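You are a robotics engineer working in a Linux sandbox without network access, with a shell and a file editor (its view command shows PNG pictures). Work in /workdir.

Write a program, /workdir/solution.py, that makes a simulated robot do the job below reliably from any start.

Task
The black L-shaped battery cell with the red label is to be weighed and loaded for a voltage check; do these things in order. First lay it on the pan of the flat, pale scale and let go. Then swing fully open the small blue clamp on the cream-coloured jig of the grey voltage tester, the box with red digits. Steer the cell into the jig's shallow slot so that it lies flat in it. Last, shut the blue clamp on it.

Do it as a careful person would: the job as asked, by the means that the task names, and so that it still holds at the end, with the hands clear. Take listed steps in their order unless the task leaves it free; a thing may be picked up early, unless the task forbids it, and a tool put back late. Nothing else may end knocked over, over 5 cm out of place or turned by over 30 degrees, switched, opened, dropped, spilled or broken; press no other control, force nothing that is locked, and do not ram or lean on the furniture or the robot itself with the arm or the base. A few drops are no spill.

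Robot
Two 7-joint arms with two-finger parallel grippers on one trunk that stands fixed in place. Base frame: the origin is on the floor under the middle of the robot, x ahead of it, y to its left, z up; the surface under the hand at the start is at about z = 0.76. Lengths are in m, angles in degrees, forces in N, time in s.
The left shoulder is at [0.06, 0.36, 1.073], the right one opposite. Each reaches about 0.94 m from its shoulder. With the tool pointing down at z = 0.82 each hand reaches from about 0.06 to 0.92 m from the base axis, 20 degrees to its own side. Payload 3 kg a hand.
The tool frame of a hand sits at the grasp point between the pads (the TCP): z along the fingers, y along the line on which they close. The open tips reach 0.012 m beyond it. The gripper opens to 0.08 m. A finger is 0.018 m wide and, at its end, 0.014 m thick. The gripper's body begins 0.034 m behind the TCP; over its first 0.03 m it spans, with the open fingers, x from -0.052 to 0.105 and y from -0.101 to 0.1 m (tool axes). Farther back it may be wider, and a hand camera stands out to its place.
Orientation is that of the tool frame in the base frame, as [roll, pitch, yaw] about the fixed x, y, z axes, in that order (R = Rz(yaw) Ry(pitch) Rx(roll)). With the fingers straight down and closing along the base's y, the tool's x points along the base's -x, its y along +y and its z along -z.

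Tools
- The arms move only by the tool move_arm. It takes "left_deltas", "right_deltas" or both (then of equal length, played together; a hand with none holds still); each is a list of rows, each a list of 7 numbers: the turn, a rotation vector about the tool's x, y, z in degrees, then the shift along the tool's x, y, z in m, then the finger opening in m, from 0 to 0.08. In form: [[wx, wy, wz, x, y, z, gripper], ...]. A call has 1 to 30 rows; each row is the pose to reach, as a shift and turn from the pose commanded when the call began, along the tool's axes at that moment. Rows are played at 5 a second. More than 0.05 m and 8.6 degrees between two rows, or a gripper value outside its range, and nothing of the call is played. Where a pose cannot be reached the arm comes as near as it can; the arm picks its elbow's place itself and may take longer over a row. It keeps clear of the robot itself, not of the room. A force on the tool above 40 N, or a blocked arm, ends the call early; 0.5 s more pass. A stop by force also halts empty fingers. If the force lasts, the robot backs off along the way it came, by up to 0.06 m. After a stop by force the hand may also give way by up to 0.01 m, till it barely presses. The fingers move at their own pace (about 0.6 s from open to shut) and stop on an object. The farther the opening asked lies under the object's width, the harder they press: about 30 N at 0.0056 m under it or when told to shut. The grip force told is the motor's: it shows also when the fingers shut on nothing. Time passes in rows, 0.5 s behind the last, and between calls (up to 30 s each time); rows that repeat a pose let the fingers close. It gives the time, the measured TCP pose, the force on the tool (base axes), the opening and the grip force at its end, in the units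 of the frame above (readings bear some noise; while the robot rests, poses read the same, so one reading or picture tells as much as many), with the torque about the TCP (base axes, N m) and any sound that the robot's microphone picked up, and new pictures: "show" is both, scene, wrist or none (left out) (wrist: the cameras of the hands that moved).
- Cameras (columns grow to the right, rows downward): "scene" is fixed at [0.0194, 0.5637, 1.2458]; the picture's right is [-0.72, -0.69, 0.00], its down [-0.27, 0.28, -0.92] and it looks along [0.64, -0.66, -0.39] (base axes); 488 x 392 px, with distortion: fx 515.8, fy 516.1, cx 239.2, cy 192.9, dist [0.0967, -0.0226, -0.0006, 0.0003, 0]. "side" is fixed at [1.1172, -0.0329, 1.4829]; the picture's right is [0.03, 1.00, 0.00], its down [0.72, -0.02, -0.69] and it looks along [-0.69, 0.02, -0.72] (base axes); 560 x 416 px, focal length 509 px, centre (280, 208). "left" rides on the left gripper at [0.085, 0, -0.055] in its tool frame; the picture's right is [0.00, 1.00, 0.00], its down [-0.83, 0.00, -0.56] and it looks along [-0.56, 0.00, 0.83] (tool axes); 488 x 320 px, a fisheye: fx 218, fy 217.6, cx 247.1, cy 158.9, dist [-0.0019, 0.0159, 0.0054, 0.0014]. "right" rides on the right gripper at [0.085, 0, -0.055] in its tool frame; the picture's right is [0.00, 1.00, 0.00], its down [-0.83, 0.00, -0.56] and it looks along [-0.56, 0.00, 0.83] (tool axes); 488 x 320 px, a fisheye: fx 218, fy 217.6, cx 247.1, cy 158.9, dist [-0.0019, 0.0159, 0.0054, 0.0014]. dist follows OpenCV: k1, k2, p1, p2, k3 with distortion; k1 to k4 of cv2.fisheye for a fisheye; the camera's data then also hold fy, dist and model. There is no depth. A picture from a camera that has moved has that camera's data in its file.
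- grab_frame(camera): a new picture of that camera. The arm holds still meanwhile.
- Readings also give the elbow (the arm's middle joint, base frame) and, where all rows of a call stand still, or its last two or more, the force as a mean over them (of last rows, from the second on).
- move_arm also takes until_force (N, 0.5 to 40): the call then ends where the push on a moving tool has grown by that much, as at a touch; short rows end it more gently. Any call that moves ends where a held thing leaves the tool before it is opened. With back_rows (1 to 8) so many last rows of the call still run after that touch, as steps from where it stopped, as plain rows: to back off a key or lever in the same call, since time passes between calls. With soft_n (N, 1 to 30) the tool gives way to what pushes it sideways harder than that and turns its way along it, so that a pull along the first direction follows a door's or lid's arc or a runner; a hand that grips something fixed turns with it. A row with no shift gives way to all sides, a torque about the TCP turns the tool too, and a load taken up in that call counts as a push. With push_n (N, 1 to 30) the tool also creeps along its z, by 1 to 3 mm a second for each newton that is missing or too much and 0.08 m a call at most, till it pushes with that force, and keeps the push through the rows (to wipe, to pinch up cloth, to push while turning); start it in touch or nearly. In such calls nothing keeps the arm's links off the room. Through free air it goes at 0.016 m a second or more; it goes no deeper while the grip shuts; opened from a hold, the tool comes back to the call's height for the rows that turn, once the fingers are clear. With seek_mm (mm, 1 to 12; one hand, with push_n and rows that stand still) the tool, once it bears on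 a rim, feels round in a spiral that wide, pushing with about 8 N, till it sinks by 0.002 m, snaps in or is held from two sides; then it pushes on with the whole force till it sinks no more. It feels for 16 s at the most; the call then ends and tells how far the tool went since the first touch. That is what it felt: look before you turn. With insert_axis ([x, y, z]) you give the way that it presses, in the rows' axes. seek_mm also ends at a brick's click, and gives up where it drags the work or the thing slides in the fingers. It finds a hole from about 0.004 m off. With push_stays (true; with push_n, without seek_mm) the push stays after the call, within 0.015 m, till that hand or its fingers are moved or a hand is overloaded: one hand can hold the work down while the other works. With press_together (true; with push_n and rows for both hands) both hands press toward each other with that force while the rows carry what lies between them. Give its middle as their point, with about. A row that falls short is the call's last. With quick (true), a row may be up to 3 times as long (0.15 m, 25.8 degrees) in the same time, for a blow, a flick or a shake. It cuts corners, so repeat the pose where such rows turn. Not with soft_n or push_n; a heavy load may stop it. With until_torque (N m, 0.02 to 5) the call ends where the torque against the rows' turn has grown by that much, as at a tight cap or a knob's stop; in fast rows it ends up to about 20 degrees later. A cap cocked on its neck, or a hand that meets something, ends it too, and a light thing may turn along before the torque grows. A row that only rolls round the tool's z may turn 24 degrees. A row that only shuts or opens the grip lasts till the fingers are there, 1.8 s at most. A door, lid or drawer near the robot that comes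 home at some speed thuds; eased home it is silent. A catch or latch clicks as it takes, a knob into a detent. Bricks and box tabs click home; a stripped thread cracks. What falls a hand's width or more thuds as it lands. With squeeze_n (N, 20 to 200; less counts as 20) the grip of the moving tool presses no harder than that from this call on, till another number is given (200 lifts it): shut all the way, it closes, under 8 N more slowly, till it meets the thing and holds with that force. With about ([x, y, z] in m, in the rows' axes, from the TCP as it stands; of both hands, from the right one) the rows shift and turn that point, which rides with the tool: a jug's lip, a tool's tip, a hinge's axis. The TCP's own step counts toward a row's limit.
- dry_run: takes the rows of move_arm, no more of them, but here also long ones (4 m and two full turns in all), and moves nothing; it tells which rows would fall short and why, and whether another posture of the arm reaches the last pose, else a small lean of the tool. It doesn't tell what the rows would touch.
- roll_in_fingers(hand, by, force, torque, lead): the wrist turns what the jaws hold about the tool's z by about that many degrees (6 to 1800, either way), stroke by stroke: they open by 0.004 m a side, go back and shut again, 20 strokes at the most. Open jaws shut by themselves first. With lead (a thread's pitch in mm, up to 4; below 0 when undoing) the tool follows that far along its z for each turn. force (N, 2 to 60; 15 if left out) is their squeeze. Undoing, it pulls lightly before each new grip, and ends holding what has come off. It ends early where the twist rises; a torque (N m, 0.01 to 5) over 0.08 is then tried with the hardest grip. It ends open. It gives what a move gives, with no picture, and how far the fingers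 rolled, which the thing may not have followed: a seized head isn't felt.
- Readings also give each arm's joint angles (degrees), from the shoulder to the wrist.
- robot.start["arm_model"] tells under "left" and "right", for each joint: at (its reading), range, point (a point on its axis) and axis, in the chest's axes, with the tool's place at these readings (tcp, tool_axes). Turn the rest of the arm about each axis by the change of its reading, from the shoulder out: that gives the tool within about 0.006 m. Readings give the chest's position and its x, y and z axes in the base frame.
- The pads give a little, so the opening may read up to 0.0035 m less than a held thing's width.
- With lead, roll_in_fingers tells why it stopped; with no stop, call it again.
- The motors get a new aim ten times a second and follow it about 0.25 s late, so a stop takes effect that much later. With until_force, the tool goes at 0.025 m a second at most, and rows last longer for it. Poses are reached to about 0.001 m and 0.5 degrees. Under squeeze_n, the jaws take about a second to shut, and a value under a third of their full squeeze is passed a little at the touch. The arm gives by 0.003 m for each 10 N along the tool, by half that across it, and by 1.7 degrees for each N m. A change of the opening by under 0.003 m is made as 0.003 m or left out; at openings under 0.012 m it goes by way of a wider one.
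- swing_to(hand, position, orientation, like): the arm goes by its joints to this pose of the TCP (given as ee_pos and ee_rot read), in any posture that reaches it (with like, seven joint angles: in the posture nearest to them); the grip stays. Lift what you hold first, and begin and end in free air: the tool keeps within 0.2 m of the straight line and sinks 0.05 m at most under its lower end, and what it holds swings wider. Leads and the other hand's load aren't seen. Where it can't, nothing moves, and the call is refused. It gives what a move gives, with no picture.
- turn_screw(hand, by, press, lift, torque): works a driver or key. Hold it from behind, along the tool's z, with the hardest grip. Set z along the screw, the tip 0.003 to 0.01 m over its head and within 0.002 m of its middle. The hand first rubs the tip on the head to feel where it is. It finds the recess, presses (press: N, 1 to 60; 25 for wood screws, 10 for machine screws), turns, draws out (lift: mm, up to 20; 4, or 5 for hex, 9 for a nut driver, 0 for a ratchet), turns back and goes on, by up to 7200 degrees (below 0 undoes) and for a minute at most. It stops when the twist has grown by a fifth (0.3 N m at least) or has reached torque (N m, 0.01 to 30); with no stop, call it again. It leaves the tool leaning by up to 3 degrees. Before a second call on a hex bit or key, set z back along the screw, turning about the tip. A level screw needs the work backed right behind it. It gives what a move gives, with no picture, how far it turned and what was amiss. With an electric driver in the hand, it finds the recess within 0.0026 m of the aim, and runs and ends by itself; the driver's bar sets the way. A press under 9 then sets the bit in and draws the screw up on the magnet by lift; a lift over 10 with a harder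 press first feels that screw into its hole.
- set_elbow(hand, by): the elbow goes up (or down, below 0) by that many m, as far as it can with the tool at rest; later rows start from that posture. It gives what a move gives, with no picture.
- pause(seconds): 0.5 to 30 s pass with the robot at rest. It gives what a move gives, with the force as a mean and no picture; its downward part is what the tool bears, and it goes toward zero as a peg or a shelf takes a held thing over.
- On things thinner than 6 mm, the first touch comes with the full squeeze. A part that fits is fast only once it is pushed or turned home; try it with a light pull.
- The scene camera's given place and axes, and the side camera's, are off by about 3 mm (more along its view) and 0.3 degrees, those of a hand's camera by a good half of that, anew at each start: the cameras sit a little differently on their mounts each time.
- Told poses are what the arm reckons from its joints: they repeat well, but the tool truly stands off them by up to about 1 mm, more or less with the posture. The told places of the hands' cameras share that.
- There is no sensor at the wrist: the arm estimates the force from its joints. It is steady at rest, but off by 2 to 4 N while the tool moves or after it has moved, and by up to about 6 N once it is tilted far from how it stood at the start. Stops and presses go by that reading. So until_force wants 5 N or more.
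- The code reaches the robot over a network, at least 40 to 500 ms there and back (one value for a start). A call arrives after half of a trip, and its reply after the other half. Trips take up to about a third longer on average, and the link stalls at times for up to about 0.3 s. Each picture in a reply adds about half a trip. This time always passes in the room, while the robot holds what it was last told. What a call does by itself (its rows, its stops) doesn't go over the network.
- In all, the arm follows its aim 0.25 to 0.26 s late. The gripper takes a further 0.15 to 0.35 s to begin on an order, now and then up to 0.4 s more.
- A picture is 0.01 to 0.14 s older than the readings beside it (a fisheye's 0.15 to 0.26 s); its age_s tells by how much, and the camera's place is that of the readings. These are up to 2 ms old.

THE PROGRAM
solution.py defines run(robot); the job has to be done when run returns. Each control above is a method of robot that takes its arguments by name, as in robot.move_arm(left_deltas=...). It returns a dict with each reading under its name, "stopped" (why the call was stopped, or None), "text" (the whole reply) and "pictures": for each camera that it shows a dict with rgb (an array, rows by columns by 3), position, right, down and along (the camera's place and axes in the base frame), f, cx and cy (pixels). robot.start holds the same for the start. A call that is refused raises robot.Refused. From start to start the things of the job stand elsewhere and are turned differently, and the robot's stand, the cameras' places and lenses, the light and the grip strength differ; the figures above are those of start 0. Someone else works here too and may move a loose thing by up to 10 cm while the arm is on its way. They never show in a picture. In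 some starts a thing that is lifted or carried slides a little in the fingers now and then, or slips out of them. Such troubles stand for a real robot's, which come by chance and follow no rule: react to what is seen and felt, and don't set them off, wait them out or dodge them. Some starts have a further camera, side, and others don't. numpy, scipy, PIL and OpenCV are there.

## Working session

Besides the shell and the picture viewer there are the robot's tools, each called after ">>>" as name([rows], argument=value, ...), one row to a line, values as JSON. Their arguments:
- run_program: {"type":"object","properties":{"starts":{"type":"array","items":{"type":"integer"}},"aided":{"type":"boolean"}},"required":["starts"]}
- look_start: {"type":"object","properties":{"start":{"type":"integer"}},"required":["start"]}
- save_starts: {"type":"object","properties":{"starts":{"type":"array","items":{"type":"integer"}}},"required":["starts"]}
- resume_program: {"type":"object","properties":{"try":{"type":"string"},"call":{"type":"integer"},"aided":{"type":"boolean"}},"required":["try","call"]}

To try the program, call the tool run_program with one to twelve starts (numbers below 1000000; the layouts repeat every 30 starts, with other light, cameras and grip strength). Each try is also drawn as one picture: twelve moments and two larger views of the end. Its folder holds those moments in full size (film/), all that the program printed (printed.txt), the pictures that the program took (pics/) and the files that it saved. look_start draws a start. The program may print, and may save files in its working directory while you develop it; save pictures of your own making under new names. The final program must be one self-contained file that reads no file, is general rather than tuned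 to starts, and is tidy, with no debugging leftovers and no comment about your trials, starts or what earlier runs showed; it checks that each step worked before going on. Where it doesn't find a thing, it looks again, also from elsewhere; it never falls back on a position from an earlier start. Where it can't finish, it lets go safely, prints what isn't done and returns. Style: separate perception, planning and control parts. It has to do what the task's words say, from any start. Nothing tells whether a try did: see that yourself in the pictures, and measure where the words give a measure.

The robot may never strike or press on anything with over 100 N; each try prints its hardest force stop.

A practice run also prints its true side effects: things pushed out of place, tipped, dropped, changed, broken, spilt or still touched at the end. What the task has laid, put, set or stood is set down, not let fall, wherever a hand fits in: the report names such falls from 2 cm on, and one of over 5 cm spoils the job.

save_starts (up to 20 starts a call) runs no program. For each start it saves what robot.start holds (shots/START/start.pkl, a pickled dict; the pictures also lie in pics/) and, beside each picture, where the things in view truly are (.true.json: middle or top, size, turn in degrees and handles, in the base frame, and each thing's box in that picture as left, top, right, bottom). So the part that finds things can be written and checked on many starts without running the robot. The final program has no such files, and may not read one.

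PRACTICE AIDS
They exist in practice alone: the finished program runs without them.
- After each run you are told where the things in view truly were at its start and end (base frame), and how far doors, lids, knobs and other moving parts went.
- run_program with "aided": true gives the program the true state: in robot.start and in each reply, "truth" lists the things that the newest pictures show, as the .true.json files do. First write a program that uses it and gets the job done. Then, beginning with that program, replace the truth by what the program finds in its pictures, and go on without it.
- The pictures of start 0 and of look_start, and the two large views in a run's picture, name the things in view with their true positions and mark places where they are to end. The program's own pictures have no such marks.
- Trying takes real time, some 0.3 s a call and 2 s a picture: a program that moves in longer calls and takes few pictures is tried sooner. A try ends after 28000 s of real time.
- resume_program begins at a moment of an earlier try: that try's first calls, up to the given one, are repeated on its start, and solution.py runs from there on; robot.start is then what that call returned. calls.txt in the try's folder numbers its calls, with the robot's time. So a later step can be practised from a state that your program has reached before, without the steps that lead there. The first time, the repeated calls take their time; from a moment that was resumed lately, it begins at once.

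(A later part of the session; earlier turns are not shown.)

>>> run_program(starts=[85,86,87,88,90,91,92,93,94,95,96,209])

```text
start 85: the program ran to its end; ended at 476 s after 244 calls; force stops 0; side effects: none; picture: runs/026_start85/film.png
truly, at the start (base frame, m): red-flagged battery cell middle [0.514, 0.266, 0.762], turned -125.0 degrees; small steel-top scale pan top [0.718, 0.225, 0.778], turned -90.0 degrees; blue tester clamp middle [0.698, -0.161, 0.796], turned to -0.0 degrees (shut 0.0, open 62.0); tester jig top [0.65, -0.13, 0.778], turned -90.0 degrees; gauge zero key middle [0.62, 0.05, 0.921], slid to -0.0 (shut 0.0, open 0.002); orange gauge lifter middle [0.638, 0.075, 0.828], slid to -0.0 (shut 0.0, open 0.02); small steel-top scale tare button middle [0.614, 0.17, 0.779], slid to -0.0 (shut 0.0, open 0.002); cell tabs middle [0.527, 0.219, 0.762], turned to -0.0 degrees (shut 0.0, open 20.0); small steel-top scale middle [0.7, 0.225, 0.769], turned -90.0 degrees; thickness gauge middle [0.675, 0.05, 0.855], turned -90.0 degrees; battery cell middle [0.524, -0.523, 0.862], turned -89.0 degrees; battery cell middle [0.425, -0.525, 0.862], turned -88.0 degrees; cell tabs middle [0.562, -0.553, 0.863], turned to 17.4 degrees (shut 0.0, open 20.0); cell tabs middle [0.463, -0.555, 0.863], turned to 17.4 degrees (shut 0.0, open 20.0); cell tray middle [0.426, -0.587, 0.861], turned -89.0 degrees; battery cell middle [0.326, -0.528, 0.862], turned -89.0 degrees
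truly, at the end (base frame, m): red-flagged battery cell middle [0.65, -0.13, 0.78], turned -90.0 degrees; small steel-top scale pan top [0.718, 0.225, 0.778], turned -90.0 degrees; blue tester clamp middle [0.698, -0.161, 0.796], turned to 0.8 degrees (shut 0.0, open 62.0); tester jig top [0.65, -0.13, 0.778], turned -90.0 degrees; battery cell middle [0.329, -0.651, 0.862], turned -89.0 degrees; cell tabs middle [0.364, -0.557, 0.863], turned to 17.4 degrees (shut 0.0, open 20.0); cell tabs middle [0.367, -0.681, 0.863], turned to 12.7 degrees (shut 0.0, open 20.0); cell tray middle [0.426, -0.587, 0.861], turned -89.0 degrees; battery cell middle [0.326, -0.528, 0.862], turned -89.0 degrees; cell tray middle [0.426, -0.587, 0.852], turned -89.0 degrees; battery cell middle [0.425, -0.525, 0.862], turned -88.0 degrees; cell tabs middle [0.463, -0.555, 0.863], turned to 17.4 degrees (shut 0.0, open 20.0); cell tray middle [0.426, -0.587, 0.842], turned -89.0 degrees; cell tray middle [0.426, -0.587, 0.833], turned -89.0 degrees; cell tray middle [0.426, -0.587, 0.823], turned -89.0 degrees; battery cell middle [0.527, -0.647, 0.862], turned -89.0 degrees
truly, parts that move: blue tester clamp turns from 0 (shut) to 62 (open) degrees: -0 at the start, -0 to 62 on the way, 0.8 at the end; gauge zero key slides from 0 (shut) to 2 (open) mm: -0 at the start, -0 to -0 on the way, -0 at the end; orange gauge lifter slides from 0 (shut) to 20 (open) mm: -0 at the start, -0 to -0 on the way, -0 at the end; small steel-top scale tare button slides from 0 (shut) to 2 (open) mm: -0 at the start, -0 to -0 on the way, -0 at the end; cell tabs turns from 0 (shut) to 20 (open) degrees: -0 at the start, -0 to -0 on the way, -0 at the end; cell tabs turns from 0 (shut) to 20 (open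) degrees: 17.4 at the start, 17.4 to 17.4 on the way, 17.4 at the end; cell tabs turns from 0 (shut) to 20 (open) degrees: 17.4 at the start, 17.4 to 17.4 on the way, 17.4 at the end; cell tabs turns from 0 (shut) to 20 (open) degrees: 17.4 at the start, 17.4 to 17.4 on the way, 17.4 at the end
Done: find the cell, the scale and the jig
Done: lay the cell on the scale
Done: open the clamp
Done: lay the cell in the slot
Done: shut the clamp on the cell

start 86: the program ran to its end; ended at 260 s after 138 calls; force stops 0; side effects: none; picture: runs/026_start86/film.png
truly, at the start (base frame, m): red-flagged battery cell middle [0.429, -0.064, 0.762], turned -45.0 degrees; small steel-top scale pan top [0.718, 0.225, 0.778], turned -90.0 degrees; blue tester clamp middle [0.698, -0.161, 0.796], turned to -0.0 degrees (shut 0.0, open 62.0); tester jig top [0.65, -0.13, 0.778], turned -90.0 degrees; gauge zero key middle [0.619, 0.05, 0.921], slid to -0.0 (shut 0.0, open 0.002); orange gauge lifter middle [0.638, 0.075, 0.828], slid to -0.0 (shut 0.0, open 0.02); battery cell middle [0.524, -0.523, 0.862], turned -89.0 degrees; battery cell middle [0.425, -0.525, 0.862], turned -88.0 degrees; cell tabs middle [0.463, -0.555, 0.863], turned to 17.4 degrees (shut 0.0, open 20.0); cell tabs middle [0.562, -0.553, 0.863], turned to 17.4 degrees (shut 0.0, open 20.0); small steel-top scale tare button middle [0.614, 0.17, 0.779], slid to -0.0 (shut 0.0, open 0.002); thickness gauge middle [0.675, 0.05, 0.855], turned -90.0 degrees; cell tabs middle [0.364, -0.557, 0.863], turned to 17.4 degrees (shut 0.0, open 20.0); battery cell middle [0.327, -0.527, 0.862], turned -88.0 degrees; cell tray middle [0.426, -0.587, 0.861], turned -89.0 degrees; cell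 tray middle [0.426, -0.587, 0.852], turned -89.0 degrees
truly, at the end (base frame, m): red-flagged battery cell middle [0.65, -0.13, 0.78], turned -90.0 degrees; small steel-top scale pan top [0.718, 0.225, 0.778], turned -90.0 degrees; blue tester clamp middle [0.698, -0.161, 0.796], turned to 0.8 degrees (shut 0.0, open 62.0); tester jig top [0.65, -0.13, 0.778], turned -90.0 degrees; battery cell middle [0.33, -0.651, 0.862], turned -89.0 degrees; cell tabs middle [0.364, -0.557, 0.863], turned to 17.4 degrees (shut 0.0, open 20.0); cell tabs middle [0.368, -0.681, 0.863], turned to 12.7 degrees (shut 0.0, open 20.0); cell tray middle [0.426, -0.587, 0.861], turned -89.0 degrees; battery cell middle [0.327, -0.527, 0.862], turned -88.0 degrees; cell tray middle [0.426, -0.587, 0.852], turned -89.0 degrees; battery cell middle [0.425, -0.525, 0.862], turned -88.0 degrees; cell tabs middle [0.463, -0.555, 0.863], turned to 17.4 degrees (shut 0.0, open 20.0); cell tray middle [0.426, -0.587, 0.842], turned -89.0 degrees; cell tray middle [0.426, -0.587, 0.833], turned -89.0 degrees; cell tray middle [0.426, -0.587, 0.823], turned -89.0 degrees; battery cell middle [0.527, -0.647, 0.862], turned -89.0 degrees
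truly, parts that move: blue tester clamp turns from 0 (shut) to 62 (open) degrees: -0 at the start, -0 to 62 on the way, 0.8 at the end; gauge zero key slides from 0 (shut) to 2 (open) mm: -0 at the start, -0 to -0 on the way, -0 at the end; orange gauge lifter slides from 0 (shut) to 20 (open) mm: -0 at the start, -0 to -0 on the way, -0 at the end; cell tabs turns from 0 (shut) to 20 (open) degrees: 17.4 at the start, 17.4 to 17.4 on the way, 17.4 at the end; cell tabs turns from 0 (shut) to 20 (open) degrees: 17.4 at the start, 17.4 to 17.4 on the way, 17.4 at the end; small steel-top scale tare button slides from 0 (shut) to 2 (open) mm: -0 at the start, -0 to -0 on the way, -0 at the end; cell tabs turns from 0 (shut) to 20 (open) degrees: 17.4 at the start, 17.4 to 17.4 on the way, 17.4 at the end; cell tabs turns from 0 (shut) to 20 (open) degrees: -0 at the start, -0 to -0 on the way, -0 at the end
Done: find the cell, the scale and the jig
Done: lay the cell on the scale
Done: open the clamp
Done: lay the cell in the slot
Done: shut the clamp on the cell

start 87: the program ran to its end; ended at 238 s after 109 calls; force stops 0; side effects: none; picture: runs/026_start87/film.png
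truly, at the start (base frame, m): red-flagged battery cell middle [0.424, -0.147, 0.762], turned -74.0 degrees; small steel-top scale pan top [0.718, 0.225, 0.778], turned -90.0 degrees; blue tester clamp middle [0.698, -0.161, 0.796], turned to -0.0 degrees (shut 0.0, open 62.0); tester jig top [0.65, -0.13, 0.778], turned -90.0 degrees; gauge zero key middle [0.62, 0.05, 0.921], slid to -0.0 (shut 0.0, open 0.002); orange gauge lifter middle [0.638, 0.075, 0.828], slid to -0.0 (shut 0.0, open 0.02); small steel-top scale tare button middle [0.614, 0.17, 0.779], slid to -0.0 (shut 0.0, open 0.002); thickness gauge middle [0.675, 0.05, 0.855], turned -90.0 degrees; small steel-top scale middle [0.7, 0.225, 0.769], turned -90.0 degrees; battery cell middle [0.524, -0.523, 0.862], turned -89.0 degrees; battery cell middle [0.425, -0.525, 0.862], turned -88.0 degrees; cell tabs middle [0.562, -0.553, 0.863], turned to 17.4 degrees (shut 0.0, open 20.0); cell tabs middle [0.463, -0.555, 0.863], turned to 17.4 degrees (shut 0.0, open 20.0); cell tabs middle [0.364, -0.557, 0.863], turned to 17.4 degrees (shut 0.0, open 20.0); cell tray middle [0.426, -0.587, 0.861], turned -89.0 degrees; cell tabs middle [0.468, -0.167, 0.762], turned to -0.0 degrees (shut 0.0, open 20.0)
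truly, at the end (base frame, m): red-flagged battery cell middle [0.65, -0.13, 0.78], turned -90.0 degrees; small steel-top scale pan top [0.718, 0.225, 0.778], turned -90.0 degrees; blue tester clamp middle [0.698, -0.161, 0.796], turned to 0.8 degrees (shut 0.0, open 62.0); tester jig top [0.65, -0.13, 0.778], turned -90.0 degrees; battery cell middle [0.329, -0.651, 0.862], turned -89.0 degrees; cell tabs middle [0.364, -0.557, 0.863], turned to 17.4 degrees (shut 0.0, open 20.0); cell tabs middle [0.367, -0.681, 0.863], turned to 12.7 degrees (shut 0.0, open 20.0); cell tray middle [0.426, -0.587, 0.861], turned -89.0 degrees; battery cell middle [0.326, -0.528, 0.862], turned -89.0 degrees; cell tray middle [0.426, -0.587, 0.852], turned -89.0 degrees; battery cell middle [0.425, -0.525, 0.862], turned -88.0 degrees; cell tabs middle [0.463, -0.555, 0.863], turned to 17.4 degrees (shut 0.0, open 20.0); cell tray middle [0.426, -0.587, 0.842], turned -89.0 degrees; cell tray middle [0.426, -0.587, 0.833], turned -89.0 degrees; cell tray middle [0.426, -0.587, 0.823], turned -89.0 degrees; battery cell middle [0.527, -0.647, 0.862], turned -89.0 degrees
truly, parts that move: blue tester clamp turns from 0 (shut) to 62 (open) degrees: -0 at the start, -0 to 62 on the way, 0.8 at the end; gauge zero key slides from 0 (shut) to 2 (open) mm: -0 at the start, -0 to -0 on the way, -0 at the end; orange gauge lifter slides from 0 (shut) to 20 (open) mm: -0 at the start, -0 to -0 on the way, -0 at the end; small steel-top scale tare button slides from 0 (shut) to 2 (open) mm: -0 at the start, -0 to -0 on the way, -0 at the end; cell tabs turns from 0 (shut) to 20 (open) degrees: 17.4 at the start, 17.4 to 17.4 on the way, 17.4 at the end; cell tabs turns from 0 (shut) to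 20 (open) degrees: 17.4 at the start, 17.4 to 17.4 on the way, 17.4 at the end; cell tabs turns from 0 (shut) to 20 (open) degrees: 17.4 at the start, 17.4 to 17.4 on the way, 17.4 at the end; cell tabs turns from 0 (shut) to 20 (open) degrees: -0 at the start, -0 to -0 on the way, -0 at the end
Done: find the cell, the scale and the jig
Done: lay the cell on the scale
Done: open the clamp
Done: lay the cell in the slot
Done: shut the clamp on the cell

start 88: the program ran to its end; ended at 321 s after 150 calls; force stops 0; side effects: none; picture: runs/026_start88/film.png
truly, at the start (base frame, m): red-flagged battery cell middle [0.455, -0.138, 0.762], turned 35.0 degrees; small steel-top scale pan top [0.718, 0.175, 0.778], turned -90.0 degrees; blue tester clamp middle [0.698, -0.211, 0.796], turned to -0.0 degrees (shut 0.0, open 62.0); tester jig top [0.65, -0.18, 0.778], turned -90.0 degrees; gauge zero key middle [0.619, 0.0, 0.921], slid to -0.0 (shut 0.0, open 0.002); orange gauge lifter middle [0.638, 0.025, 0.828], slid to -0.0 (shut 0.0, open 0.02); battery cell middle [0.524, -0.573, 0.862], turned -89.0 degrees; small steel-top scale tare button middle [0.614, 0.12, 0.779], slid to -0.0 (shut 0.0, open 0.002); thickness gauge middle [0.675, 0.0, 0.855], turned -90.0 degrees; cell tabs middle [0.562, -0.603, 0.863], turned to 17.4 degrees (shut 0.0, open 20.0); battery cell middle [0.425, -0.575, 0.862], turned -88.0 degrees; cell tabs middle [0.463, -0.605, 0.863], turned to 17.4 degrees (shut 0.0, open 20.0); small steel-top scale middle [0.7, 0.175, 0.769], turned -90.0 degrees; cell tray middle [0.426, -0.637, 0.861], turned -89.0 degrees; cell tabs middle [0.364, -0.607, 0.863], turned to 17.4 degrees (shut 0.0, open 20.0);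 cell tabs middle [0.459, -0.09, 0.762], turned to -0.0 degrees (shut 0.0, open 20.0)
truly, at the end (base frame, m): red-flagged battery cell middle [0.65, -0.18, 0.78], turned -90.0 degrees; small steel-top scale pan top [0.718, 0.175, 0.778], turned -90.0 degrees; blue tester clamp middle [0.698, -0.211, 0.796], turned to 0.8 degrees (shut 0.0, open 62.0); tester jig top [0.65, -0.18, 0.778], turned -90.0 degrees; cell tabs middle [0.364, -0.607, 0.863], turned to 17.4 degrees (shut 0.0, open 20.0); battery cell middle [0.327, -0.577, 0.862], turned -88.0 degrees; battery cell middle [0.425, -0.575, 0.862], turned -88.0 degrees; cell tray middle [0.426, -0.637, 0.861], turned -89.0 degrees; battery cell middle [0.33, -0.701, 0.862], turned -89.0 degrees; cell tabs middle [0.463, -0.605, 0.863], turned to 17.4 degrees (shut 0.0, open 20.0); cell tabs middle [0.368, -0.731, 0.863], turned to 12.7 degrees (shut 0.0, open 20.0); cell tray middle [0.426, -0.637, 0.823], turned -89.0 degrees; battery cell middle [0.524, -0.573, 0.862], turned -89.0 degrees; cell tray middle [0.426, -0.637, 0.814], turned -89.0 degrees; battery cell middle [0.527, -0.697, 0.862], turned -89.0 degrees; cell tray middle [0.426, -0.637, 0.804], turned -89.0 degrees
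truly, parts that move: blue tester clamp turns from 0 (shut) to 62 (open) degrees: -0 at the start, -0 to 62 on the way, 0.8 at the end; gauge zero key slides from 0 (shut) to 2 (open) mm: -0 at the start, -0 to -0 on the way, -0 at the end; orange gauge lifter slides from 0 (shut) to 20 (open) mm: -0 at the start, -0 to -0 on the way, -0 at the end; small steel-top scale tare button slides from 0 (shut) to 2 (open) mm: -0 at the start, -0 to -0 on the way, -0 at the end; cell tabs turns from 0 (shut) to 20 (open) degrees: 17.4 at the start, 17.4 to 17.4 on the way, 17.4 at the end; cell tabs turns from 0 (shut) to 20 (open) degrees: 17.4 at the start, 17.4 to 17.4 on the way, 17.4 at the end; cell tabs turns from 0 (shut) to 20 (open) degrees: 17.4 at the start, 17.4 to 17.4 on the way, 17.4 at the end; cell tabs turns from 0 (shut) to 20 (open) degrees: -0 at the start, -0 to -0 on the way, -0 at the end
Done: find the cell, the scale and the jig
Done: lay the cell on the scale
Done: open the clamp
Done: lay the cell in the slot
Done: shut the clamp on the cell

start 90: the program ran to its end; ended at 294 s after 149 calls; force stops 0; side effects: none; picture: runs/026_start90/film.png
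truly, at the start (base frame, m): red-flagged battery cell middle [0.5, -0.006, 0.762], turned -119.0 degrees; small steel-top scale pan top [0.718, 0.225, 0.778], turned -90.0 degrees; blue tester clamp middle [0.698, -0.161, 0.796], turned to -0.0 degrees (shut 0.0, open 62.0); tester jig top [0.65, -0.13, 0.778], turned -90.0 degrees; gauge zero key middle [0.62, 0.05, 0.921], slid to -0.0 (shut 0.0, open 0.002); orange gauge lifter middle [0.638, 0.075, 0.828], slid to -0.0 (shut 0.0, open 0.02); battery cell middle [0.524, -0.523, 0.862], turned -89.0 degrees; small steel-top scale tare button middle [0.614, 0.17, 0.779], slid to -0.0 (shut 0.0, open 0.002); cell tabs middle [0.562, -0.553, 0.863], turned to 17.4 degrees (shut 0.0, open 20.0); cell tabs middle [0.463, -0.555, 0.863], turned to 17.4 degrees (shut 0.0, open 20.0); thickness gauge middle [0.675, 0.05, 0.855], turned -90.0 degrees; battery cell middle [0.425, -0.525, 0.862], turned -88.0 degrees; small steel-top scale middle [0.7, 0.225, 0.769], turned -90.0 degrees; red air valve middle [0.944, -0.18, 0.953], turned to 0.0 degrees (shut 0.0, open 90.0); battery cell middle [0.666, -0.515, 0.767], turned -88.0 degrees; cell tray middle [0.426, -0.587, 0.861], turned -89.0 degrees
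truly, at the end (base frame, m): red-flagged battery cell middle [0.651, -0.13, 0.78], turned -90.0 degrees; small steel-top scale pan top [0.718, 0.225, 0.778], turned -90.0 degrees; blue tester clamp middle [0.698, -0.161, 0.796], turned to 0.8 degrees (shut 0.0, open 62.0); tester jig top [0.65, -0.13, 0.778], turned -90.0 degrees; battery cell middle [0.329, -0.651, 0.862], turned -89.0 degrees; cell tabs middle [0.367, -0.681, 0.863], turned to 12.7 degrees (shut 0.0, open 20.0); cell tabs middle [0.364, -0.557, 0.863], turned to 17.4 degrees (shut 0.0, open 20.0); cell tray middle [0.426, -0.587, 0.861], turned -89.0 degrees; battery cell middle [0.326, -0.528, 0.862], turned -89.0 degrees; cell tray middle [0.426, -0.587, 0.852], turned -89.0 degrees; battery cell middle [0.425, -0.525, 0.862], turned -88.0 degrees; cell tabs middle [0.463, -0.555, 0.863], turned to 17.4 degrees (shut 0.0, open 20.0); cell tray middle [0.426, -0.587, 0.842], turned -89.0 degrees; cell tray middle [0.426, -0.587, 0.833], turned -89.0 degrees; cell tray middle [0.426, -0.587, 0.823], turned -89.0 degrees; battery cell middle [0.527, -0.647, 0.862], turned -89.0 degrees
truly, parts that move: blue tester clamp turns from 0 (shut) to 62 (open) degrees: -0 at the start, -0 to 62 on the way, 0.8 at the end; gauge zero key slides from 0 (shut) to 2 (open) mm: -0 at the start, -0 to -0 on the way, -0 at the end; orange gauge lifter slides from 0 (shut) to 20 (open) mm: -0 at the start, -0 to -0 on the way, -0 at the end; small steel-top scale tare button slides from 0 (shut) to 2 (open) mm: -0 at the start, -0 to -0 on the way, -0 at the end; cell tabs turns from 0 (shut) to 20 (open) degrees: 17.4 at the start, 17.4 to 17.4 on the way, 17.4 at the end; cell tabs turns from 0 (shut) to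 20 (open) degrees: 17.4 at the start, 17.4 to 17.4 on the way, 17.4 at the end; red air valve turns from 0 (shut) to 90 (open) degrees: 0 at the start, 0 to 0 on the way, 0 at the end; cell tabs turns from 0 (shut) to 20 (open) degrees: 17.4 at the start, 17.4 to 17.4 on the way, 17.4 at the end
Done: find the cell, the scale and the jig
Done: lay the cell on the scale
Done: open the clamp
Done: lay the cell in the slot
Done: shut the clamp on the cell

start 91: the program ran to its end; ended at 212 s after 108 calls; force stops 0; side effects: none; picture: runs/026_start91/film.png
truly, at the start (base frame, m): red-flagged battery cell middle [0.415, 0.045, 0.762], turned -76.0 degrees; small steel-top scale pan top [0.718, 0.275, 0.778], turned -90.0 degrees; blue tester clamp middle [0.698, -0.111, 0.796], turned to -0.0 degrees (shut 0.0, open 62.0); tester jig top [0.65, -0.08, 0.778], turned -90.0 degrees; gauge zero key middle [0.619, 0.1, 0.921], slid to -0.0 (shut 0.0, open 0.002); battery cell middle [0.524, -0.473, 0.862], turned -89.0 degrees; battery cell middle [0.425, -0.475, 0.862], turned -88.0 degrees; cell tabs middle [0.463, -0.505, 0.863], turned to 17.4 degrees (shut 0.0, open 20.0); cell tabs middle [0.562, -0.503, 0.863], turned to 17.4 degrees (shut 0.0, open 20.0); orange gauge lifter middle [0.638, 0.125, 0.828], slid to -0.0 (shut 0.0, open 0.02); small steel-top scale tare button middle [0.614, 0.22, 0.779], slid to -0.0 (shut 0.0, open 0.002); cell tabs middle [0.364, -0.507, 0.863], turned to 17.4 degrees (shut 0.0, open 20.0); cell tray middle [0.426, -0.537, 0.861], turned -89.0 degrees; cell tray middle [0.426, -0.537, 0.852], turned -89.0 degrees; battery cell middle [0.327, -0.477, 0.862], turned -88.0 degrees; cell tray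 middle [0.426, -0.537, 0.842], turned -89.0 degrees
truly, at the end (base frame, m): red-flagged battery cell middle [0.65, -0.08, 0.78], turned -90.0 degrees; small steel-top scale pan top [0.718, 0.275, 0.778], turned -90.0 degrees; blue tester clamp middle [0.698, -0.111, 0.796], turned to 0.8 degrees (shut 0.0, open 62.0); tester jig top [0.65, -0.08, 0.778], turned -90.0 degrees; cell tabs middle [0.368, -0.631, 0.863], turned to 12.7 degrees (shut 0.0, open 20.0); battery cell middle [0.33, -0.601, 0.862], turned -89.0 degrees; cell tabs middle [0.364, -0.507, 0.863], turned to 17.4 degrees (shut 0.0, open 20.0); cell tray middle [0.426, -0.537, 0.861], turned -89.0 degrees; cell tray middle [0.426, -0.537, 0.852], turned -89.0 degrees; battery cell middle [0.327, -0.477, 0.862], turned -88.0 degrees; cell tray middle [0.426, -0.537, 0.842], turned -89.0 degrees; battery cell middle [0.425, -0.475, 0.862], turned -88.0 degrees; cell tabs middle [0.463, -0.505, 0.863], turned to 17.4 degrees (shut 0.0, open 20.0); battery cell middle [0.527, -0.597, 0.862], turned -89.0 degrees; cell tray middle [0.426, -0.537, 0.833], turned -89.0 degrees; cell tray middle [0.426, -0.537, 0.823], turned -89.0 degrees
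truly, parts that move: blue tester clamp turns from 0 (shut) to 62 (open) degrees: -0 at the start, -0 to 62 on the way, 0.8 at the end; gauge zero key slides from 0 (shut) to 2 (open) mm: -0 at the start, -0 to -0 on the way, -0 at the end; cell tabs turns from 0 (shut) to 20 (open) degrees: 17.4 at the start, 17.4 to 17.4 on the way, 17.4 at the end; cell tabs turns from 0 (shut) to 20 (open) degrees: 17.4 at the start, 17.4 to 17.4 on the way, 17.4 at the end; orange gauge lifter slides from 0 (shut) to 20 (open) mm: -0 at the start, -0 to -0 on the way, -0 at the end; small steel-top scale tare button slides from 0 (shut) to 2 (open) mm: -0 at the start, -0 to -0 on the way, -0 at the end; cell tabs turns from 0 (shut) to 20 (open) degrees: 17.4 at the start, 17.4 to 17.4 on the way, 17.4 at the end; cell tabs turns from 0 (shut) to 20 (open) degrees: -0 at the start, -0 to -0 on the way, -0 at the end
Done: find the cell, the scale and the jig
Done: lay the cell on the scale
Done: open the clamp
Done: lay the cell in the slot
Done: shut the clamp on the cell

start 92: the program ran to its end; ended at 242 s after 135 calls; force stops 0; side effects: none; picture: runs/026_start92/film.png
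truly, at the start (base frame, m): red-flagged battery cell middle [0.426, -0.111, 0.762], turned -61.0 degrees; small steel-top scale pan top [0.768, 0.275, 0.778], turned -90.0 degrees; blue tester clamp middle [0.748, -0.111, 0.796], turned to -0.0 degrees (shut 0.0, open 62.0); tester jig top [0.7, -0.08, 0.778], turned -90.0 degrees; gauge zero key middle [0.67, 0.1, 0.921], slid to -0.0 (shut 0.0, open 0.002); orange gauge lifter middle [0.688, 0.125, 0.828], slid to -0.0 (shut 0.0, open 0.02); small steel-top scale tare button middle [0.664, 0.22, 0.779], slid to -0.0 (shut 0.0, open 0.002); battery cell middle [0.475, -0.475, 0.862], turned -88.0 degrees; battery cell middle [0.574, -0.473, 0.862], turned -89.0 degrees; cell tabs middle [0.513, -0.505, 0.863], turned to 17.4 degrees (shut 0.0, open 20.0); battery cell middle [0.376, -0.478, 0.862], turned -89.0 degrees; cell tabs middle [0.414, -0.507, 0.863], turned to 17.4 degrees (shut 0.0, open 20.0); cell tray middle [0.476, -0.537, 0.861], turned -89.0 degrees; thickness gauge middle [0.725, 0.1, 0.855], turned -90.0 degrees; cell tabs middle [0.612, -0.503, 0.863], turned to 17.4 degrees (shut 0.0, open 20.0); cell tray middle [0.476, -0.537, 0.852], turned -89.0 degrees
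truly, at the end (base frame, m): red-flagged battery cell middle [0.7, -0.08, 0.78], turned -90.0 degrees; small steel-top scale pan top [0.768, 0.275, 0.778], turned -90.0 degrees; blue tester clamp middle [0.748, -0.111, 0.796], turned to 0.8 degrees (shut 0.0, open 62.0); tester jig top [0.7, -0.08, 0.778], turned -90.0 degrees; battery cell middle [0.379, -0.601, 0.862], turned -89.0 degrees; cell tabs middle [0.417, -0.631, 0.863], turned to 12.7 degrees (shut 0.0, open 20.0); cell tabs middle [0.414, -0.507, 0.863], turned to 17.4 degrees (shut 0.0, open 20.0); battery cell middle [0.376, -0.478, 0.862], turned -89.0 degrees; cell tray middle [0.476, -0.537, 0.861], turned -89.0 degrees; cell tray middle [0.476, -0.537, 0.852], turned -89.0 degrees; battery cell middle [0.475, -0.475, 0.862], turned -88.0 degrees; cell tray middle [0.476, -0.537, 0.842], turned -89.0 degrees; cell tabs middle [0.513, -0.505, 0.863], turned to 17.4 degrees (shut 0.0, open 20.0); cell tray middle [0.476, -0.537, 0.833], turned -89.0 degrees; battery cell middle [0.477, -0.803, 0.877], turned -91.0 degrees; cell tray middle [0.476, -0.537, 0.823], turned -89.0 degrees
truly, parts that move: blue tester clamp turns from 0 (shut) to 62 (open) degrees: -0 at the start, -0 to 62 on the way, 0.8 at the end; gauge zero key slides from 0 (shut) to 2 (open) mm: -0 at the start, -0 to -0 on the way, -0 at the end; orange gauge lifter slides from 0 (shut) to 20 (open) mm: -0 at the start, -0 to -0 on the way, -0 at the end; small steel-top scale tare button slides from 0 (shut) to 2 (open) mm: -0 at the start, -0 to -0 on the way, -0 at the end; cell tabs turns from 0 (shut) to 20 (open) degrees: 17.4 at the start, 17.4 to 17.4 on the way, 17.4 at the end; cell tabs turns from 0 (shut) to 20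 (open) degrees: 17.4 at the start, 17.4 to 17.4 on the way, 17.4 at the end; cell tabs turns from 0 (shut) to 20 (open) degrees: 17.4 at the start, 17.4 to 17.4 on the way, 17.4 at the end; cell tabs turns from 0 (shut) to 20 (open) degrees: -0 at the start, -0 to -0 on the way, -0 at the end
Done: find the cell, the scale and the jig
Done: lay the cell on the scale
Done: open the clamp
Done: lay the cell in the slot
Done: shut the clamp on the cell

start 93: the program ran to its end; ended at 279 s after 131 calls; force stops 0; side effects: none; picture: runs/026_start93/film.png
truly, at the start (base frame, m): red-flagged battery cell middle [0.533, 0.166, 0.762], turned 102.0 degrees; small steel-top scale pan top [0.718, 0.225, 0.778], turned -90.0 degrees; blue tester clamp middle [0.698, -0.161, 0.796], turned to -0.0 degrees (shut 0.0, open 62.0); tester jig top [0.65, -0.13, 0.778], turned -90.0 degrees; gauge zero key middle [0.619, 0.05, 0.921], slid to -0.0 (shut 0.0, open 0.002); cell tabs middle [0.49, 0.188, 0.762], turned to -0.0 degrees (shut 0.0, open 20.0); small steel-top scale tare button middle [0.614, 0.17, 0.779], slid to -0.0 (shut 0.0, open 0.002); orange gauge lifter middle [0.638, 0.075, 0.828], slid to -0.0 (shut 0.0, open 0.02); small steel-top scale middle [0.7, 0.225, 0.769], turned -90.0 degrees; thickness gauge middle [0.675, 0.05, 0.855], turned -90.0 degrees; battery cell middle [0.524, -0.523, 0.862], turned -89.0 degrees; battery cell middle [0.425, -0.525, 0.862], turned -88.0 degrees; cell tabs middle [0.463, -0.555, 0.863], turned to 17.4 degrees (shut 0.0, open 20.0); cell tabs middle [0.562, -0.553, 0.863], turned to 17.4 degrees (shut 0.0, open 20.0); battery cell middle [0.327, -0.527, 0.862], turned -88.0 degrees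; cell tray middle [0.755, 0.475, 0.766], turned -90.0 degrees
truly, at the end (base frame, m): red-flagged battery cell middle [0.651, -0.13, 0.78], turned -89.0 degrees; small steel-top scale pan top [0.718, 0.225, 0.778], turned -90.0 degrees; blue tester clamp middle [0.698, -0.161, 0.796], turned to 0.8 degrees (shut 0.0, open 62.0); tester jig top [0.65, -0.13, 0.778], turned -90.0 degrees; battery cell middle [0.33, -0.651, 0.862], turned -89.0 degrees; cell tabs middle [0.368, -0.681, 0.863], turned to 12.7 degrees (shut 0.0, open 20.0); cell tabs middle [0.364, -0.557, 0.863], turned to 17.4 degrees (shut 0.0, open 20.0); cell tray middle [0.426, -0.587, 0.861], turned -89.0 degrees; battery cell middle [0.327, -0.527, 0.862], turned -88.0 degrees; cell tray middle [0.426, -0.587, 0.852], turned -89.0 degrees; battery cell middle [0.425, -0.525, 0.862], turned -88.0 degrees; cell tabs middle [0.463, -0.555, 0.863], turned to 17.4 degrees (shut 0.0, open 20.0); cell tray middle [0.426, -0.587, 0.842], turned -89.0 degrees; cell tray middle [0.426, -0.587, 0.833], turned -89.0 degrees; cell tray middle [0.426, -0.587, 0.823], turned -89.0 degrees; battery cell middle [0.527, -0.647, 0.862], turned -89.0 degrees
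truly, parts that move: blue tester clamp turns from 0 (shut) to 62 (open) degrees: -0 at the start, -0 to 62 on the way, 0.8 at the end; gauge zero key slides from 0 (shut) to 2 (open) mm: -0 at the start, -0 to -0 on the way, -0 at the end; cell tabs turns from 0 (shut) to 20 (open) degrees: -0 at the start, -0 to -0 on the way, -0 at the end; small steel-top scale tare button slides from 0 (shut) to 2 (open) mm: -0 at the start, -0 to -0 on the way, -0 at the end; orange gauge lifter slides from 0 (shut) to 20 (open) mm: -0 at the start, -0 to -0 on the way, -0 at the end; cell tabs turns from 0 (shut) to 20 (open) degrees: 17.4 at the start, 17.4 to 17.4 on the way, 17.4 at the end; cell tabs turns from 0 (shut) to 20 (open) degrees: 17.4 at the start, 17.4 to 17.4 on the way, 17.4 at the end; cell tabs turns from 0 (shut) to 20 (open) degrees: 17.4 at the start, 17.4 to 17.4 on the way, 17.4 at the end
Done: find the cell, the scale and the jig
Done: lay the cell on the scale
Done: open the clamp
Done: lay the cell in the slot
Done: shut the clamp on the cell

start 94: the program ran to its end; ended at 354 s after 202 calls; force stops 0; side effects: none; picture: runs/026_start94/film.png
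truly, at the start (base frame, m): red-flagged battery cell middle [0.481, -0.105, 0.762], turned 99.0 degrees; small steel-top scale pan top [0.718, 0.175, 0.778], turned -90.0 degrees; blue tester clamp middle [0.698, -0.211, 0.796], turned to -0.0 degrees (shut 0.0, open 62.0); tester jig top [0.65, -0.18, 0.778], turned -90.0 degrees; gauge zero key middle [0.619, 0.0, 0.921], slid to -0.0 (shut 0.0, open 0.002); battery cell middle [0.524, -0.573, 0.862], turned -89.0 degrees; cell tabs middle [0.439, -0.08, 0.762], turned to -0.0 degrees (shut 0.0, open 20.0); battery cell middle [0.425, -0.575, 0.862], turned -88.0 degrees; cell tabs middle [0.463, -0.605, 0.863], turned to 17.4 degrees (shut 0.0, open 20.0); cell tabs middle [0.562, -0.603, 0.863], turned to 17.4 degrees (shut 0.0, open 20.0); orange gauge lifter middle [0.638, 0.025, 0.828], slid to -0.0 (shut 0.0, open 0.02); battery cell middle [0.327, -0.577, 0.862], turned -88.0 degrees; cell tray middle [0.426, -0.637, 0.861], turned -89.0 degrees; cell tray middle [0.426, -0.637, 0.852], turned -89.0 degrees; cell tray middle [0.426, -0.637, 0.842], turned -89.0 degrees; small steel-top scale tare button middle [0.614, 0.12, 0.779], slid to -0.0 (shut 0.0, open 0.002)
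truly, at the end (base frame, m): red-flagged battery cell middle [0.65, -0.179, 0.78], turned -90.0 degrees; small steel-top scale pan top [0.718, 0.175, 0.778], turned -90.0 degrees; blue tester clamp middle [0.698, -0.211, 0.796], turned to 0.8 degrees (shut 0.0, open 62.0); tester jig top [0.65, -0.18, 0.778], turned -90.0 degrees; cell tabs middle [0.364, -0.607, 0.863], turned to 17.4 degrees (shut 0.0, open 20.0); battery cell middle [0.327, -0.577, 0.862], turned -88.0 degrees; battery cell middle [0.425, -0.575, 0.862], turned -88.0 degrees; cell tray middle [0.426, -0.637, 0.861], turned -89.0 degrees; battery cell middle [0.33, -0.701, 0.862], turned -89.0 degrees; cell tray middle [0.426, -0.637, 0.852], turned -89.0 degrees; cell tabs middle [0.463, -0.605, 0.863], turned to 17.4 degrees (shut 0.0, open 20.0); cell tabs middle [0.368, -0.731, 0.863], turned to 12.7 degrees (shut 0.0, open 20.0); cell tray middle [0.426, -0.637, 0.842], turned -89.0 degrees; cell tray middle [0.426, -0.637, 0.833], turned -89.0 degrees; cell tray middle [0.426, -0.637, 0.823], turned -89.0 degrees; battery cell middle [0.524, -0.573, 0.862], turned -89.0 degrees
truly, parts that move: blue tester clamp turns from 0 (shut) to 62 (open) degrees: -0 at the start, -0 to 62 on the way, 0.8 at the end; gauge zero key slides from 0 (shut) to 2 (open) mm: -0 at the start, -0 to -0 on the way, -0 at the end; cell tabs turns from 0 (shut) to 20 (open) degrees: -0 at the start, -0 to -0 on the way, -0 at the end; cell tabs turns from 0 (shut) to 20 (open) degrees: 17.4 at the start, 17.4 to 17.4 on the way, 17.4 at the end; cell tabs turns from 0 (shut) to 20 (open) degrees: 17.4 at the start, 17.4 to 17.4 on the way, 17.4 at the end; orange gauge lifter slides from 0 (shut) to 20 (open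) mm: -0 at the start, -0 to -0 on the way, -0 at the end; small steel-top scale tare button slides from 0 (shut) to 2 (open) mm: -0 at the start, -0 to -0 on the way, -0 at the end; cell tabs turns from 0 (shut) to 20 (open) degrees: -0 at the start, -1.5 to 1.4 on the way, -0.1 at the end
Done: find the cell, the scale and the jig
Done: lay the cell on the scale
Done: open the clamp
Done: lay the cell in the slot
Done: shut the clamp on the cell

start 95: the program ran to its end; ended at 278 s after 135 calls; force stops 0; side effects: none; picture: runs/026_start95/film.png
truly, at the start (base frame, m): red-flagged battery cell middle [0.306, -0.003, 0.762], turned 75.0 degrees; small steel-top scale pan top [0.618, 0.225, 0.778], turned -90.0 degrees; blue tester clamp middle [0.598, -0.161, 0.796], turned to -0.0 degrees (shut 0.0, open 62.0); tester jig top [0.55, -0.13, 0.778], turned -90.0 degrees; gauge zero key middle [0.52, 0.05, 0.921], slid to -0.0 (shut 0.0, open 0.002); orange gauge lifter middle [0.538, 0.075, 0.828], slid to -0.0 (shut 0.0, open 0.02); small steel-top scale tare button middle [0.514, 0.17, 0.779], slid to -0.0 (shut 0.0, open 0.002); thickness gauge middle [0.575, 0.05, 0.855], turned -90.0 degrees; small steel-top scale middle [0.6, 0.225, 0.769], turned -90.0 degrees; tester power switch middle [0.637, -0.078, 0.801], turned to 22.0 degrees (shut -22.0, open 22.0); battery cell middle [0.424, -0.523, 0.862], turned -89.0 degrees; cell tabs middle [0.462, -0.553, 0.863], turned to 17.4 degrees (shut 0.0, open 20.0); cell tabs middle [0.278, 0.036, 0.762], turned to -0.0 degrees (shut 0.0, open 20.0); red air valve middle [0.844, -0.18, 0.953], turned to 0.0 degrees (shut 0.0, open 90.0); battery cell middle [0.325, -0.525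, 0.862], turned -88.0 degrees; cell tabs middle [0.363, -0.555, 0.863], turned to 17.4 degrees (shut 0.0, open 20.0)
truly, at the end (base frame, m): red-flagged battery cell middle [0.55, -0.13, 0.78], turned -90.0 degrees; small steel-top scale pan top [0.618, 0.225, 0.778], turned -90.0 degrees; blue tester clamp middle [0.598, -0.161, 0.796], turned to 0.8 degrees (shut 0.0, open 62.0); tester jig top [0.55, -0.13, 0.778], turned -90.0 degrees; cell tray middle [0.326, -0.587, 0.861], turned -89.0 degrees; cell tabs middle [0.363, -0.555, 0.863], turned to 17.4 degrees (shut 0.0, open 20.0); battery cell middle [0.427, -0.647, 0.862], turned -89.0 degrees; battery cell middle [0.325, -0.525, 0.862], turned -88.0 degrees; battery cell middle [0.424, -0.523, 0.862], turned -89.0 degrees; cell tabs middle [0.267, -0.681, 0.863], turned to 12.7 degrees (shut 0.0, open 20.0); cell tabs middle [0.264, -0.557, 0.863], turned to 17.4 degrees (shut 0.0, open 20.0); cell tabs middle [0.465, -0.677, 0.863], turned to 16.5 degrees (shut 0.0, open 20.0); cell tabs middle [0.462, -0.553, 0.863], turned to 17.4 degrees (shut 0.0, open 20.0); battery cell middle [0.229, -0.651, 0.862], turned -89.0 degrees; battery cell middle [0.226, -0.527, 0.862], turned -89.0 degrees; cell tray middle [0.326, -0.587, 0.795], turned -89.0 degrees
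truly, parts that move: blue tester clamp turns from 0 (shut) to 62 (open) degrees: -0 at the start, -0 to 62 on the way, 0.8 at the end; gauge zero key slides from 0 (shut) to 2 (open) mm: -0 at the start, -0 to -0 on the way, -0 at the end; orange gauge lifter slides from 0 (shut) to 20 (open) mm: -0 at the start, -0 to -0 on the way, -0 at the end; small steel-top scale tare button slides from 0 (shut) to 2 (open) mm: -0 at the start, -0 to -0 on the way, -0 at the end; tester power switch turns from -22 (shut) to 22 (open) degrees: 22 at the start, 22 to 22 on the way, 22 at the end; cell tabs turns from 0 (shut) to 20 (open) degrees: 17.4 at the start, 17.4 to 17.4 on the way, 17.4 at the end; cell tabs turns from 0 (shut) to 20 (open) degrees: -0 at the start, -0 to -0 on the way, -0 at the end; red air valve turns from 0 (shut) to 90 (open) degrees: 0 at the start, 0 to 0 on the way, 0 at the end
Done: find the cell, the scale and the jig
Done: lay the cell on the scale
Done: open the clamp
Done: lay the cell in the slot
Done: shut the clamp on the cell

start 96: the program ran to its end; ended at 216 s after 107 calls; force stops 0; side effects: none; picture: runs/026_start96/film.png
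truly, at the start (base frame, m): red-flagged battery cell middle [0.379, -0.028, 0.762], turned -61.0 degrees; small steel-top scale pan top [0.718, 0.275, 0.778], turned -90.0 degrees; blue tester clamp middle [0.698, -0.111, 0.796], turned to -0.0 degrees (shut 0.0, open 62.0); tester jig top [0.65, -0.08, 0.778], turned -90.0 degrees; gauge zero key middle [0.62, 0.1, 0.921], slid to -0.0 (shut 0.0, open 0.002); orange gauge lifter middle [0.638, 0.125, 0.828], slid to -0.0 (shut 0.0, open 0.02); small steel-top scale tare button middle [0.614, 0.22, 0.779], slid to -0.0 (shut 0.0, open 0.002); thickness gauge middle [0.675, 0.1, 0.855], turned -90.0 degrees; small steel-top scale middle [0.7, 0.275, 0.769], turned -90.0 degrees; battery cell middle [0.524, -0.473, 0.862], turned -89.0 degrees; battery cell middle [0.425, -0.475, 0.862], turned -88.0 degrees; cell tabs middle [0.463, -0.505, 0.863], turned to 17.4 degrees (shut 0.0, open 20.0); cell tabs middle [0.562, -0.503, 0.863], turned to 17.4 degrees (shut 0.0, open 20.0); cell tabs middle [0.427, -0.037, 0.762], turned to -0.0 degrees (shut 0.0, open 20.0); cell tabs middle [0.364, -0.507, 0.863], turned to 17.4 degrees (shut 0.0, open 20.0); battery cell middle [0.326, -0.478, 0.862], turned -89.0 degrees
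truly, at the end (base frame, m): red-flagged battery cell middle [0.651, -0.08, 0.78], turned -90.0 degrees; small steel-top scale pan top [0.718, 0.275, 0.778], turned -90.0 degrees; blue tester clamp middle [0.698, -0.111, 0.796], turned to 0.8 degrees (shut 0.0, open 62.0); tester jig top [0.65, -0.08, 0.778], turned -90.0 degrees; cell tabs middle [0.367, -0.631, 0.863], turned to 12.7 degrees (shut 0.0, open 20.0); battery cell middle [0.329, -0.601, 0.862], turned -89.0 degrees; cell tabs middle [0.364, -0.507, 0.863], turned to 17.4 degrees (shut 0.0, open 20.0); cell tray middle [0.426, -0.537, 0.861], turned -89.0 degrees; cell tray middle [0.426, -0.537, 0.852], turned -89.0 degrees; battery cell middle [0.326, -0.478, 0.862], turned -89.0 degrees; cell tray middle [0.426, -0.537, 0.842], turned -89.0 degrees; battery cell middle [0.425, -0.475, 0.862], turned -88.0 degrees; cell tabs middle [0.463, -0.505, 0.863], turned to 17.4 degrees (shut 0.0, open 20.0); battery cell middle [0.527, -0.597, 0.862], turned -89.0 degrees; cell tray middle [0.426, -0.537, 0.833], turned -89.0 degrees; cell tray middle [0.426, -0.537, 0.823], turned -89.0 degrees
truly, parts that move: blue tester clamp turns from 0 (shut) to 62 (open) degrees: -0 at the start, -0 to 62 on the way, 0.8 at the end; gauge zero key slides from 0 (shut) to 2 (open) mm: -0 at the start, -0 to -0 on the way, -0 at the end; orange gauge lifter slides from 0 (shut) to 20 (open) mm: -0 at the start, -0 to -0 on the way, -0 at the end; small steel-top scale tare button slides from 0 (shut) to 2 (open) mm: -0 at the start, -0 to -0 on the way, -0 at the end; cell tabs turns from 0 (shut) to 20 (open) degrees: 17.4 at the start, 17.4 to 17.4 on the way, 17.4 at the end; cell tabs turns from 0 (shut) to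 20 (open) degrees: 17.4 at the start, 17.4 to 17.4 on the way, 17.4 at the end; cell tabs turns from 0 (shut) to 20 (open) degrees: -0 at the start, -0 to -0 on the way, -0 at the end; cell tabs turns from 0 (shut) to 20 (open) degrees: 17.4 at the start, 17.4 to 17.4 on the way, 17.4 at the end
Done: find the cell, the scale and the jig
Done: lay the cell on the scale
Done: open the clamp
Done: lay the cell in the slot
Done: shut the clamp on the cell

start 209: the program ran to its end; ended at 236 s after 125 calls; force stops 0; side effects: none; picture: runs/026_start209/film.png
truly, at the start (base frame, m): red-flagged battery cell middle [0.321, 0.251, 0.762], turned -155.0 degrees; small steel-top scale pan top [0.668, 0.275, 0.778], turned -90.0 degrees; blue tester clamp middle [0.648, -0.111, 0.796], turned to -0.0 degrees (shut 0.0, open 62.0); tester jig top [0.6, -0.08, 0.778], turned -90.0 degrees; gauge zero key middle [0.57, 0.1, 0.921], slid to -0.0 (shut 0.0, open 0.002); orange gauge lifter middle [0.588, 0.125, 0.828], slid to -0.0 (shut 0.0, open 0.02); small steel-top scale tare button middle [0.564, 0.22, 0.779], slid to -0.0 (shut 0.0, open 0.002); thickness gauge middle [0.625, 0.1, 0.855], turned -90.0 degrees; cell tabs middle [0.309, 0.204, 0.762], turned to -0.0 degrees (shut 0.0, open 20.0); small steel-top scale middle [0.65, 0.275, 0.769], turned -90.0 degrees; battery cell middle [0.474, -0.473, 0.862], turned -89.0 degrees; cell tabs middle [0.512, -0.503, 0.863], turned to 17.4 degrees (shut 0.0, open 20.0); battery cell middle [0.375, -0.475, 0.862], turned -88.0 degrees; cell tabs middle [0.413, -0.505, 0.863], turned to 17.4 degrees (shut 0.0, open 20.0); cell tray middle [0.376, -0.537, 0.861], turned -89.0 degrees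; cell tabs middle [0.314, -0.507, 0.863], turned to 17.4 degrees (shut 0.0, open 20.0)
truly, at the end (base frame, m): red-flagged battery cell middle [0.6, -0.08, 0.78], turned -90.0 degrees; small steel-top scale pan top [0.668, 0.275, 0.778], turned -90.0 degrees; blue tester clamp middle [0.648, -0.111, 0.796], turned to 0.8 degrees (shut 0.0, open 62.0); tester jig top [0.6, -0.08, 0.778], turned -90.0 degrees; cell tabs middle [0.317, -0.631, 0.863], turned to 12.7 degrees (shut 0.0, open 20.0); battery cell middle [0.279, -0.601, 0.862], turned -89.0 degrees; cell tray middle [0.376, -0.537, 0.861], turned -89.0 degrees; battery cell middle [0.477, -0.597, 0.862], turned -89.0 degrees; cell tray middle [0.376, -0.537, 0.852], turned -89.0 degrees; cell tabs middle [0.314, -0.507, 0.863], turned to 17.4 degrees (shut 0.0, open 20.0); cell tabs middle [0.413, -0.505, 0.863], turned to 17.4 degrees (shut 0.0, open 20.0); cell tray middle [0.376, -0.537, 0.842], turned -89.0 degrees; battery cell middle [0.375, -0.475, 0.862], turned -88.0 degrees; cell tray middle [0.376, -0.537, 0.833], turned -89.0 degrees; cell tabs middle [0.515, -0.627, 0.863], turned to 16.5 degrees (shut 0.0, open 20.0); battery cell middle [0.276, -0.478, 0.862], turned -89.0 degrees
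truly, parts that move: blue tester clamp turns from 0 (shut) to 62 (open) degrees: -0 at the start, -0 to 62 on the way, 0.8 at the end; gauge zero key slides from 0 (shut) to 2 (open) mm: -0 at the start, -0 to -0 on the way, -0 at the end; orange gauge lifter slides from 0 (shut) to 20 (open) mm: -0 at the start, -0 to -0 on the way, -0 at the end; small steel-top scale tare button slides from 0 (shut) to 2 (open) mm: -0 at the start, -0 to -0 on the way, -0 at the end; cell tabs turns from 0 (shut) to 20 (open) degrees: -0 at the start, -0 to -0 on the way, -0 at the end; cell tabs turns from 0 (shut) to 20 (open) degrees: 17.4 at the start, 17.4 to 17.4 on the way, 17.4 at the end; cell tabs turns from 0 (shut) to 20 (open) degrees: 17.4 at the start, 17.4 to 17.4 on the way, 17.4 at the end; cell tabs turns from 0 (shut) to 20 (open) degrees: 17.4 at the start, 17.4 to 17.4 on the way, 17.4 at the end
Done: find the cell, the scale and the jig
Done: lay the cell on the scale
Done: open the clamp
Done: lay the cell in the slot
Done: shut the clamp on the cell
```

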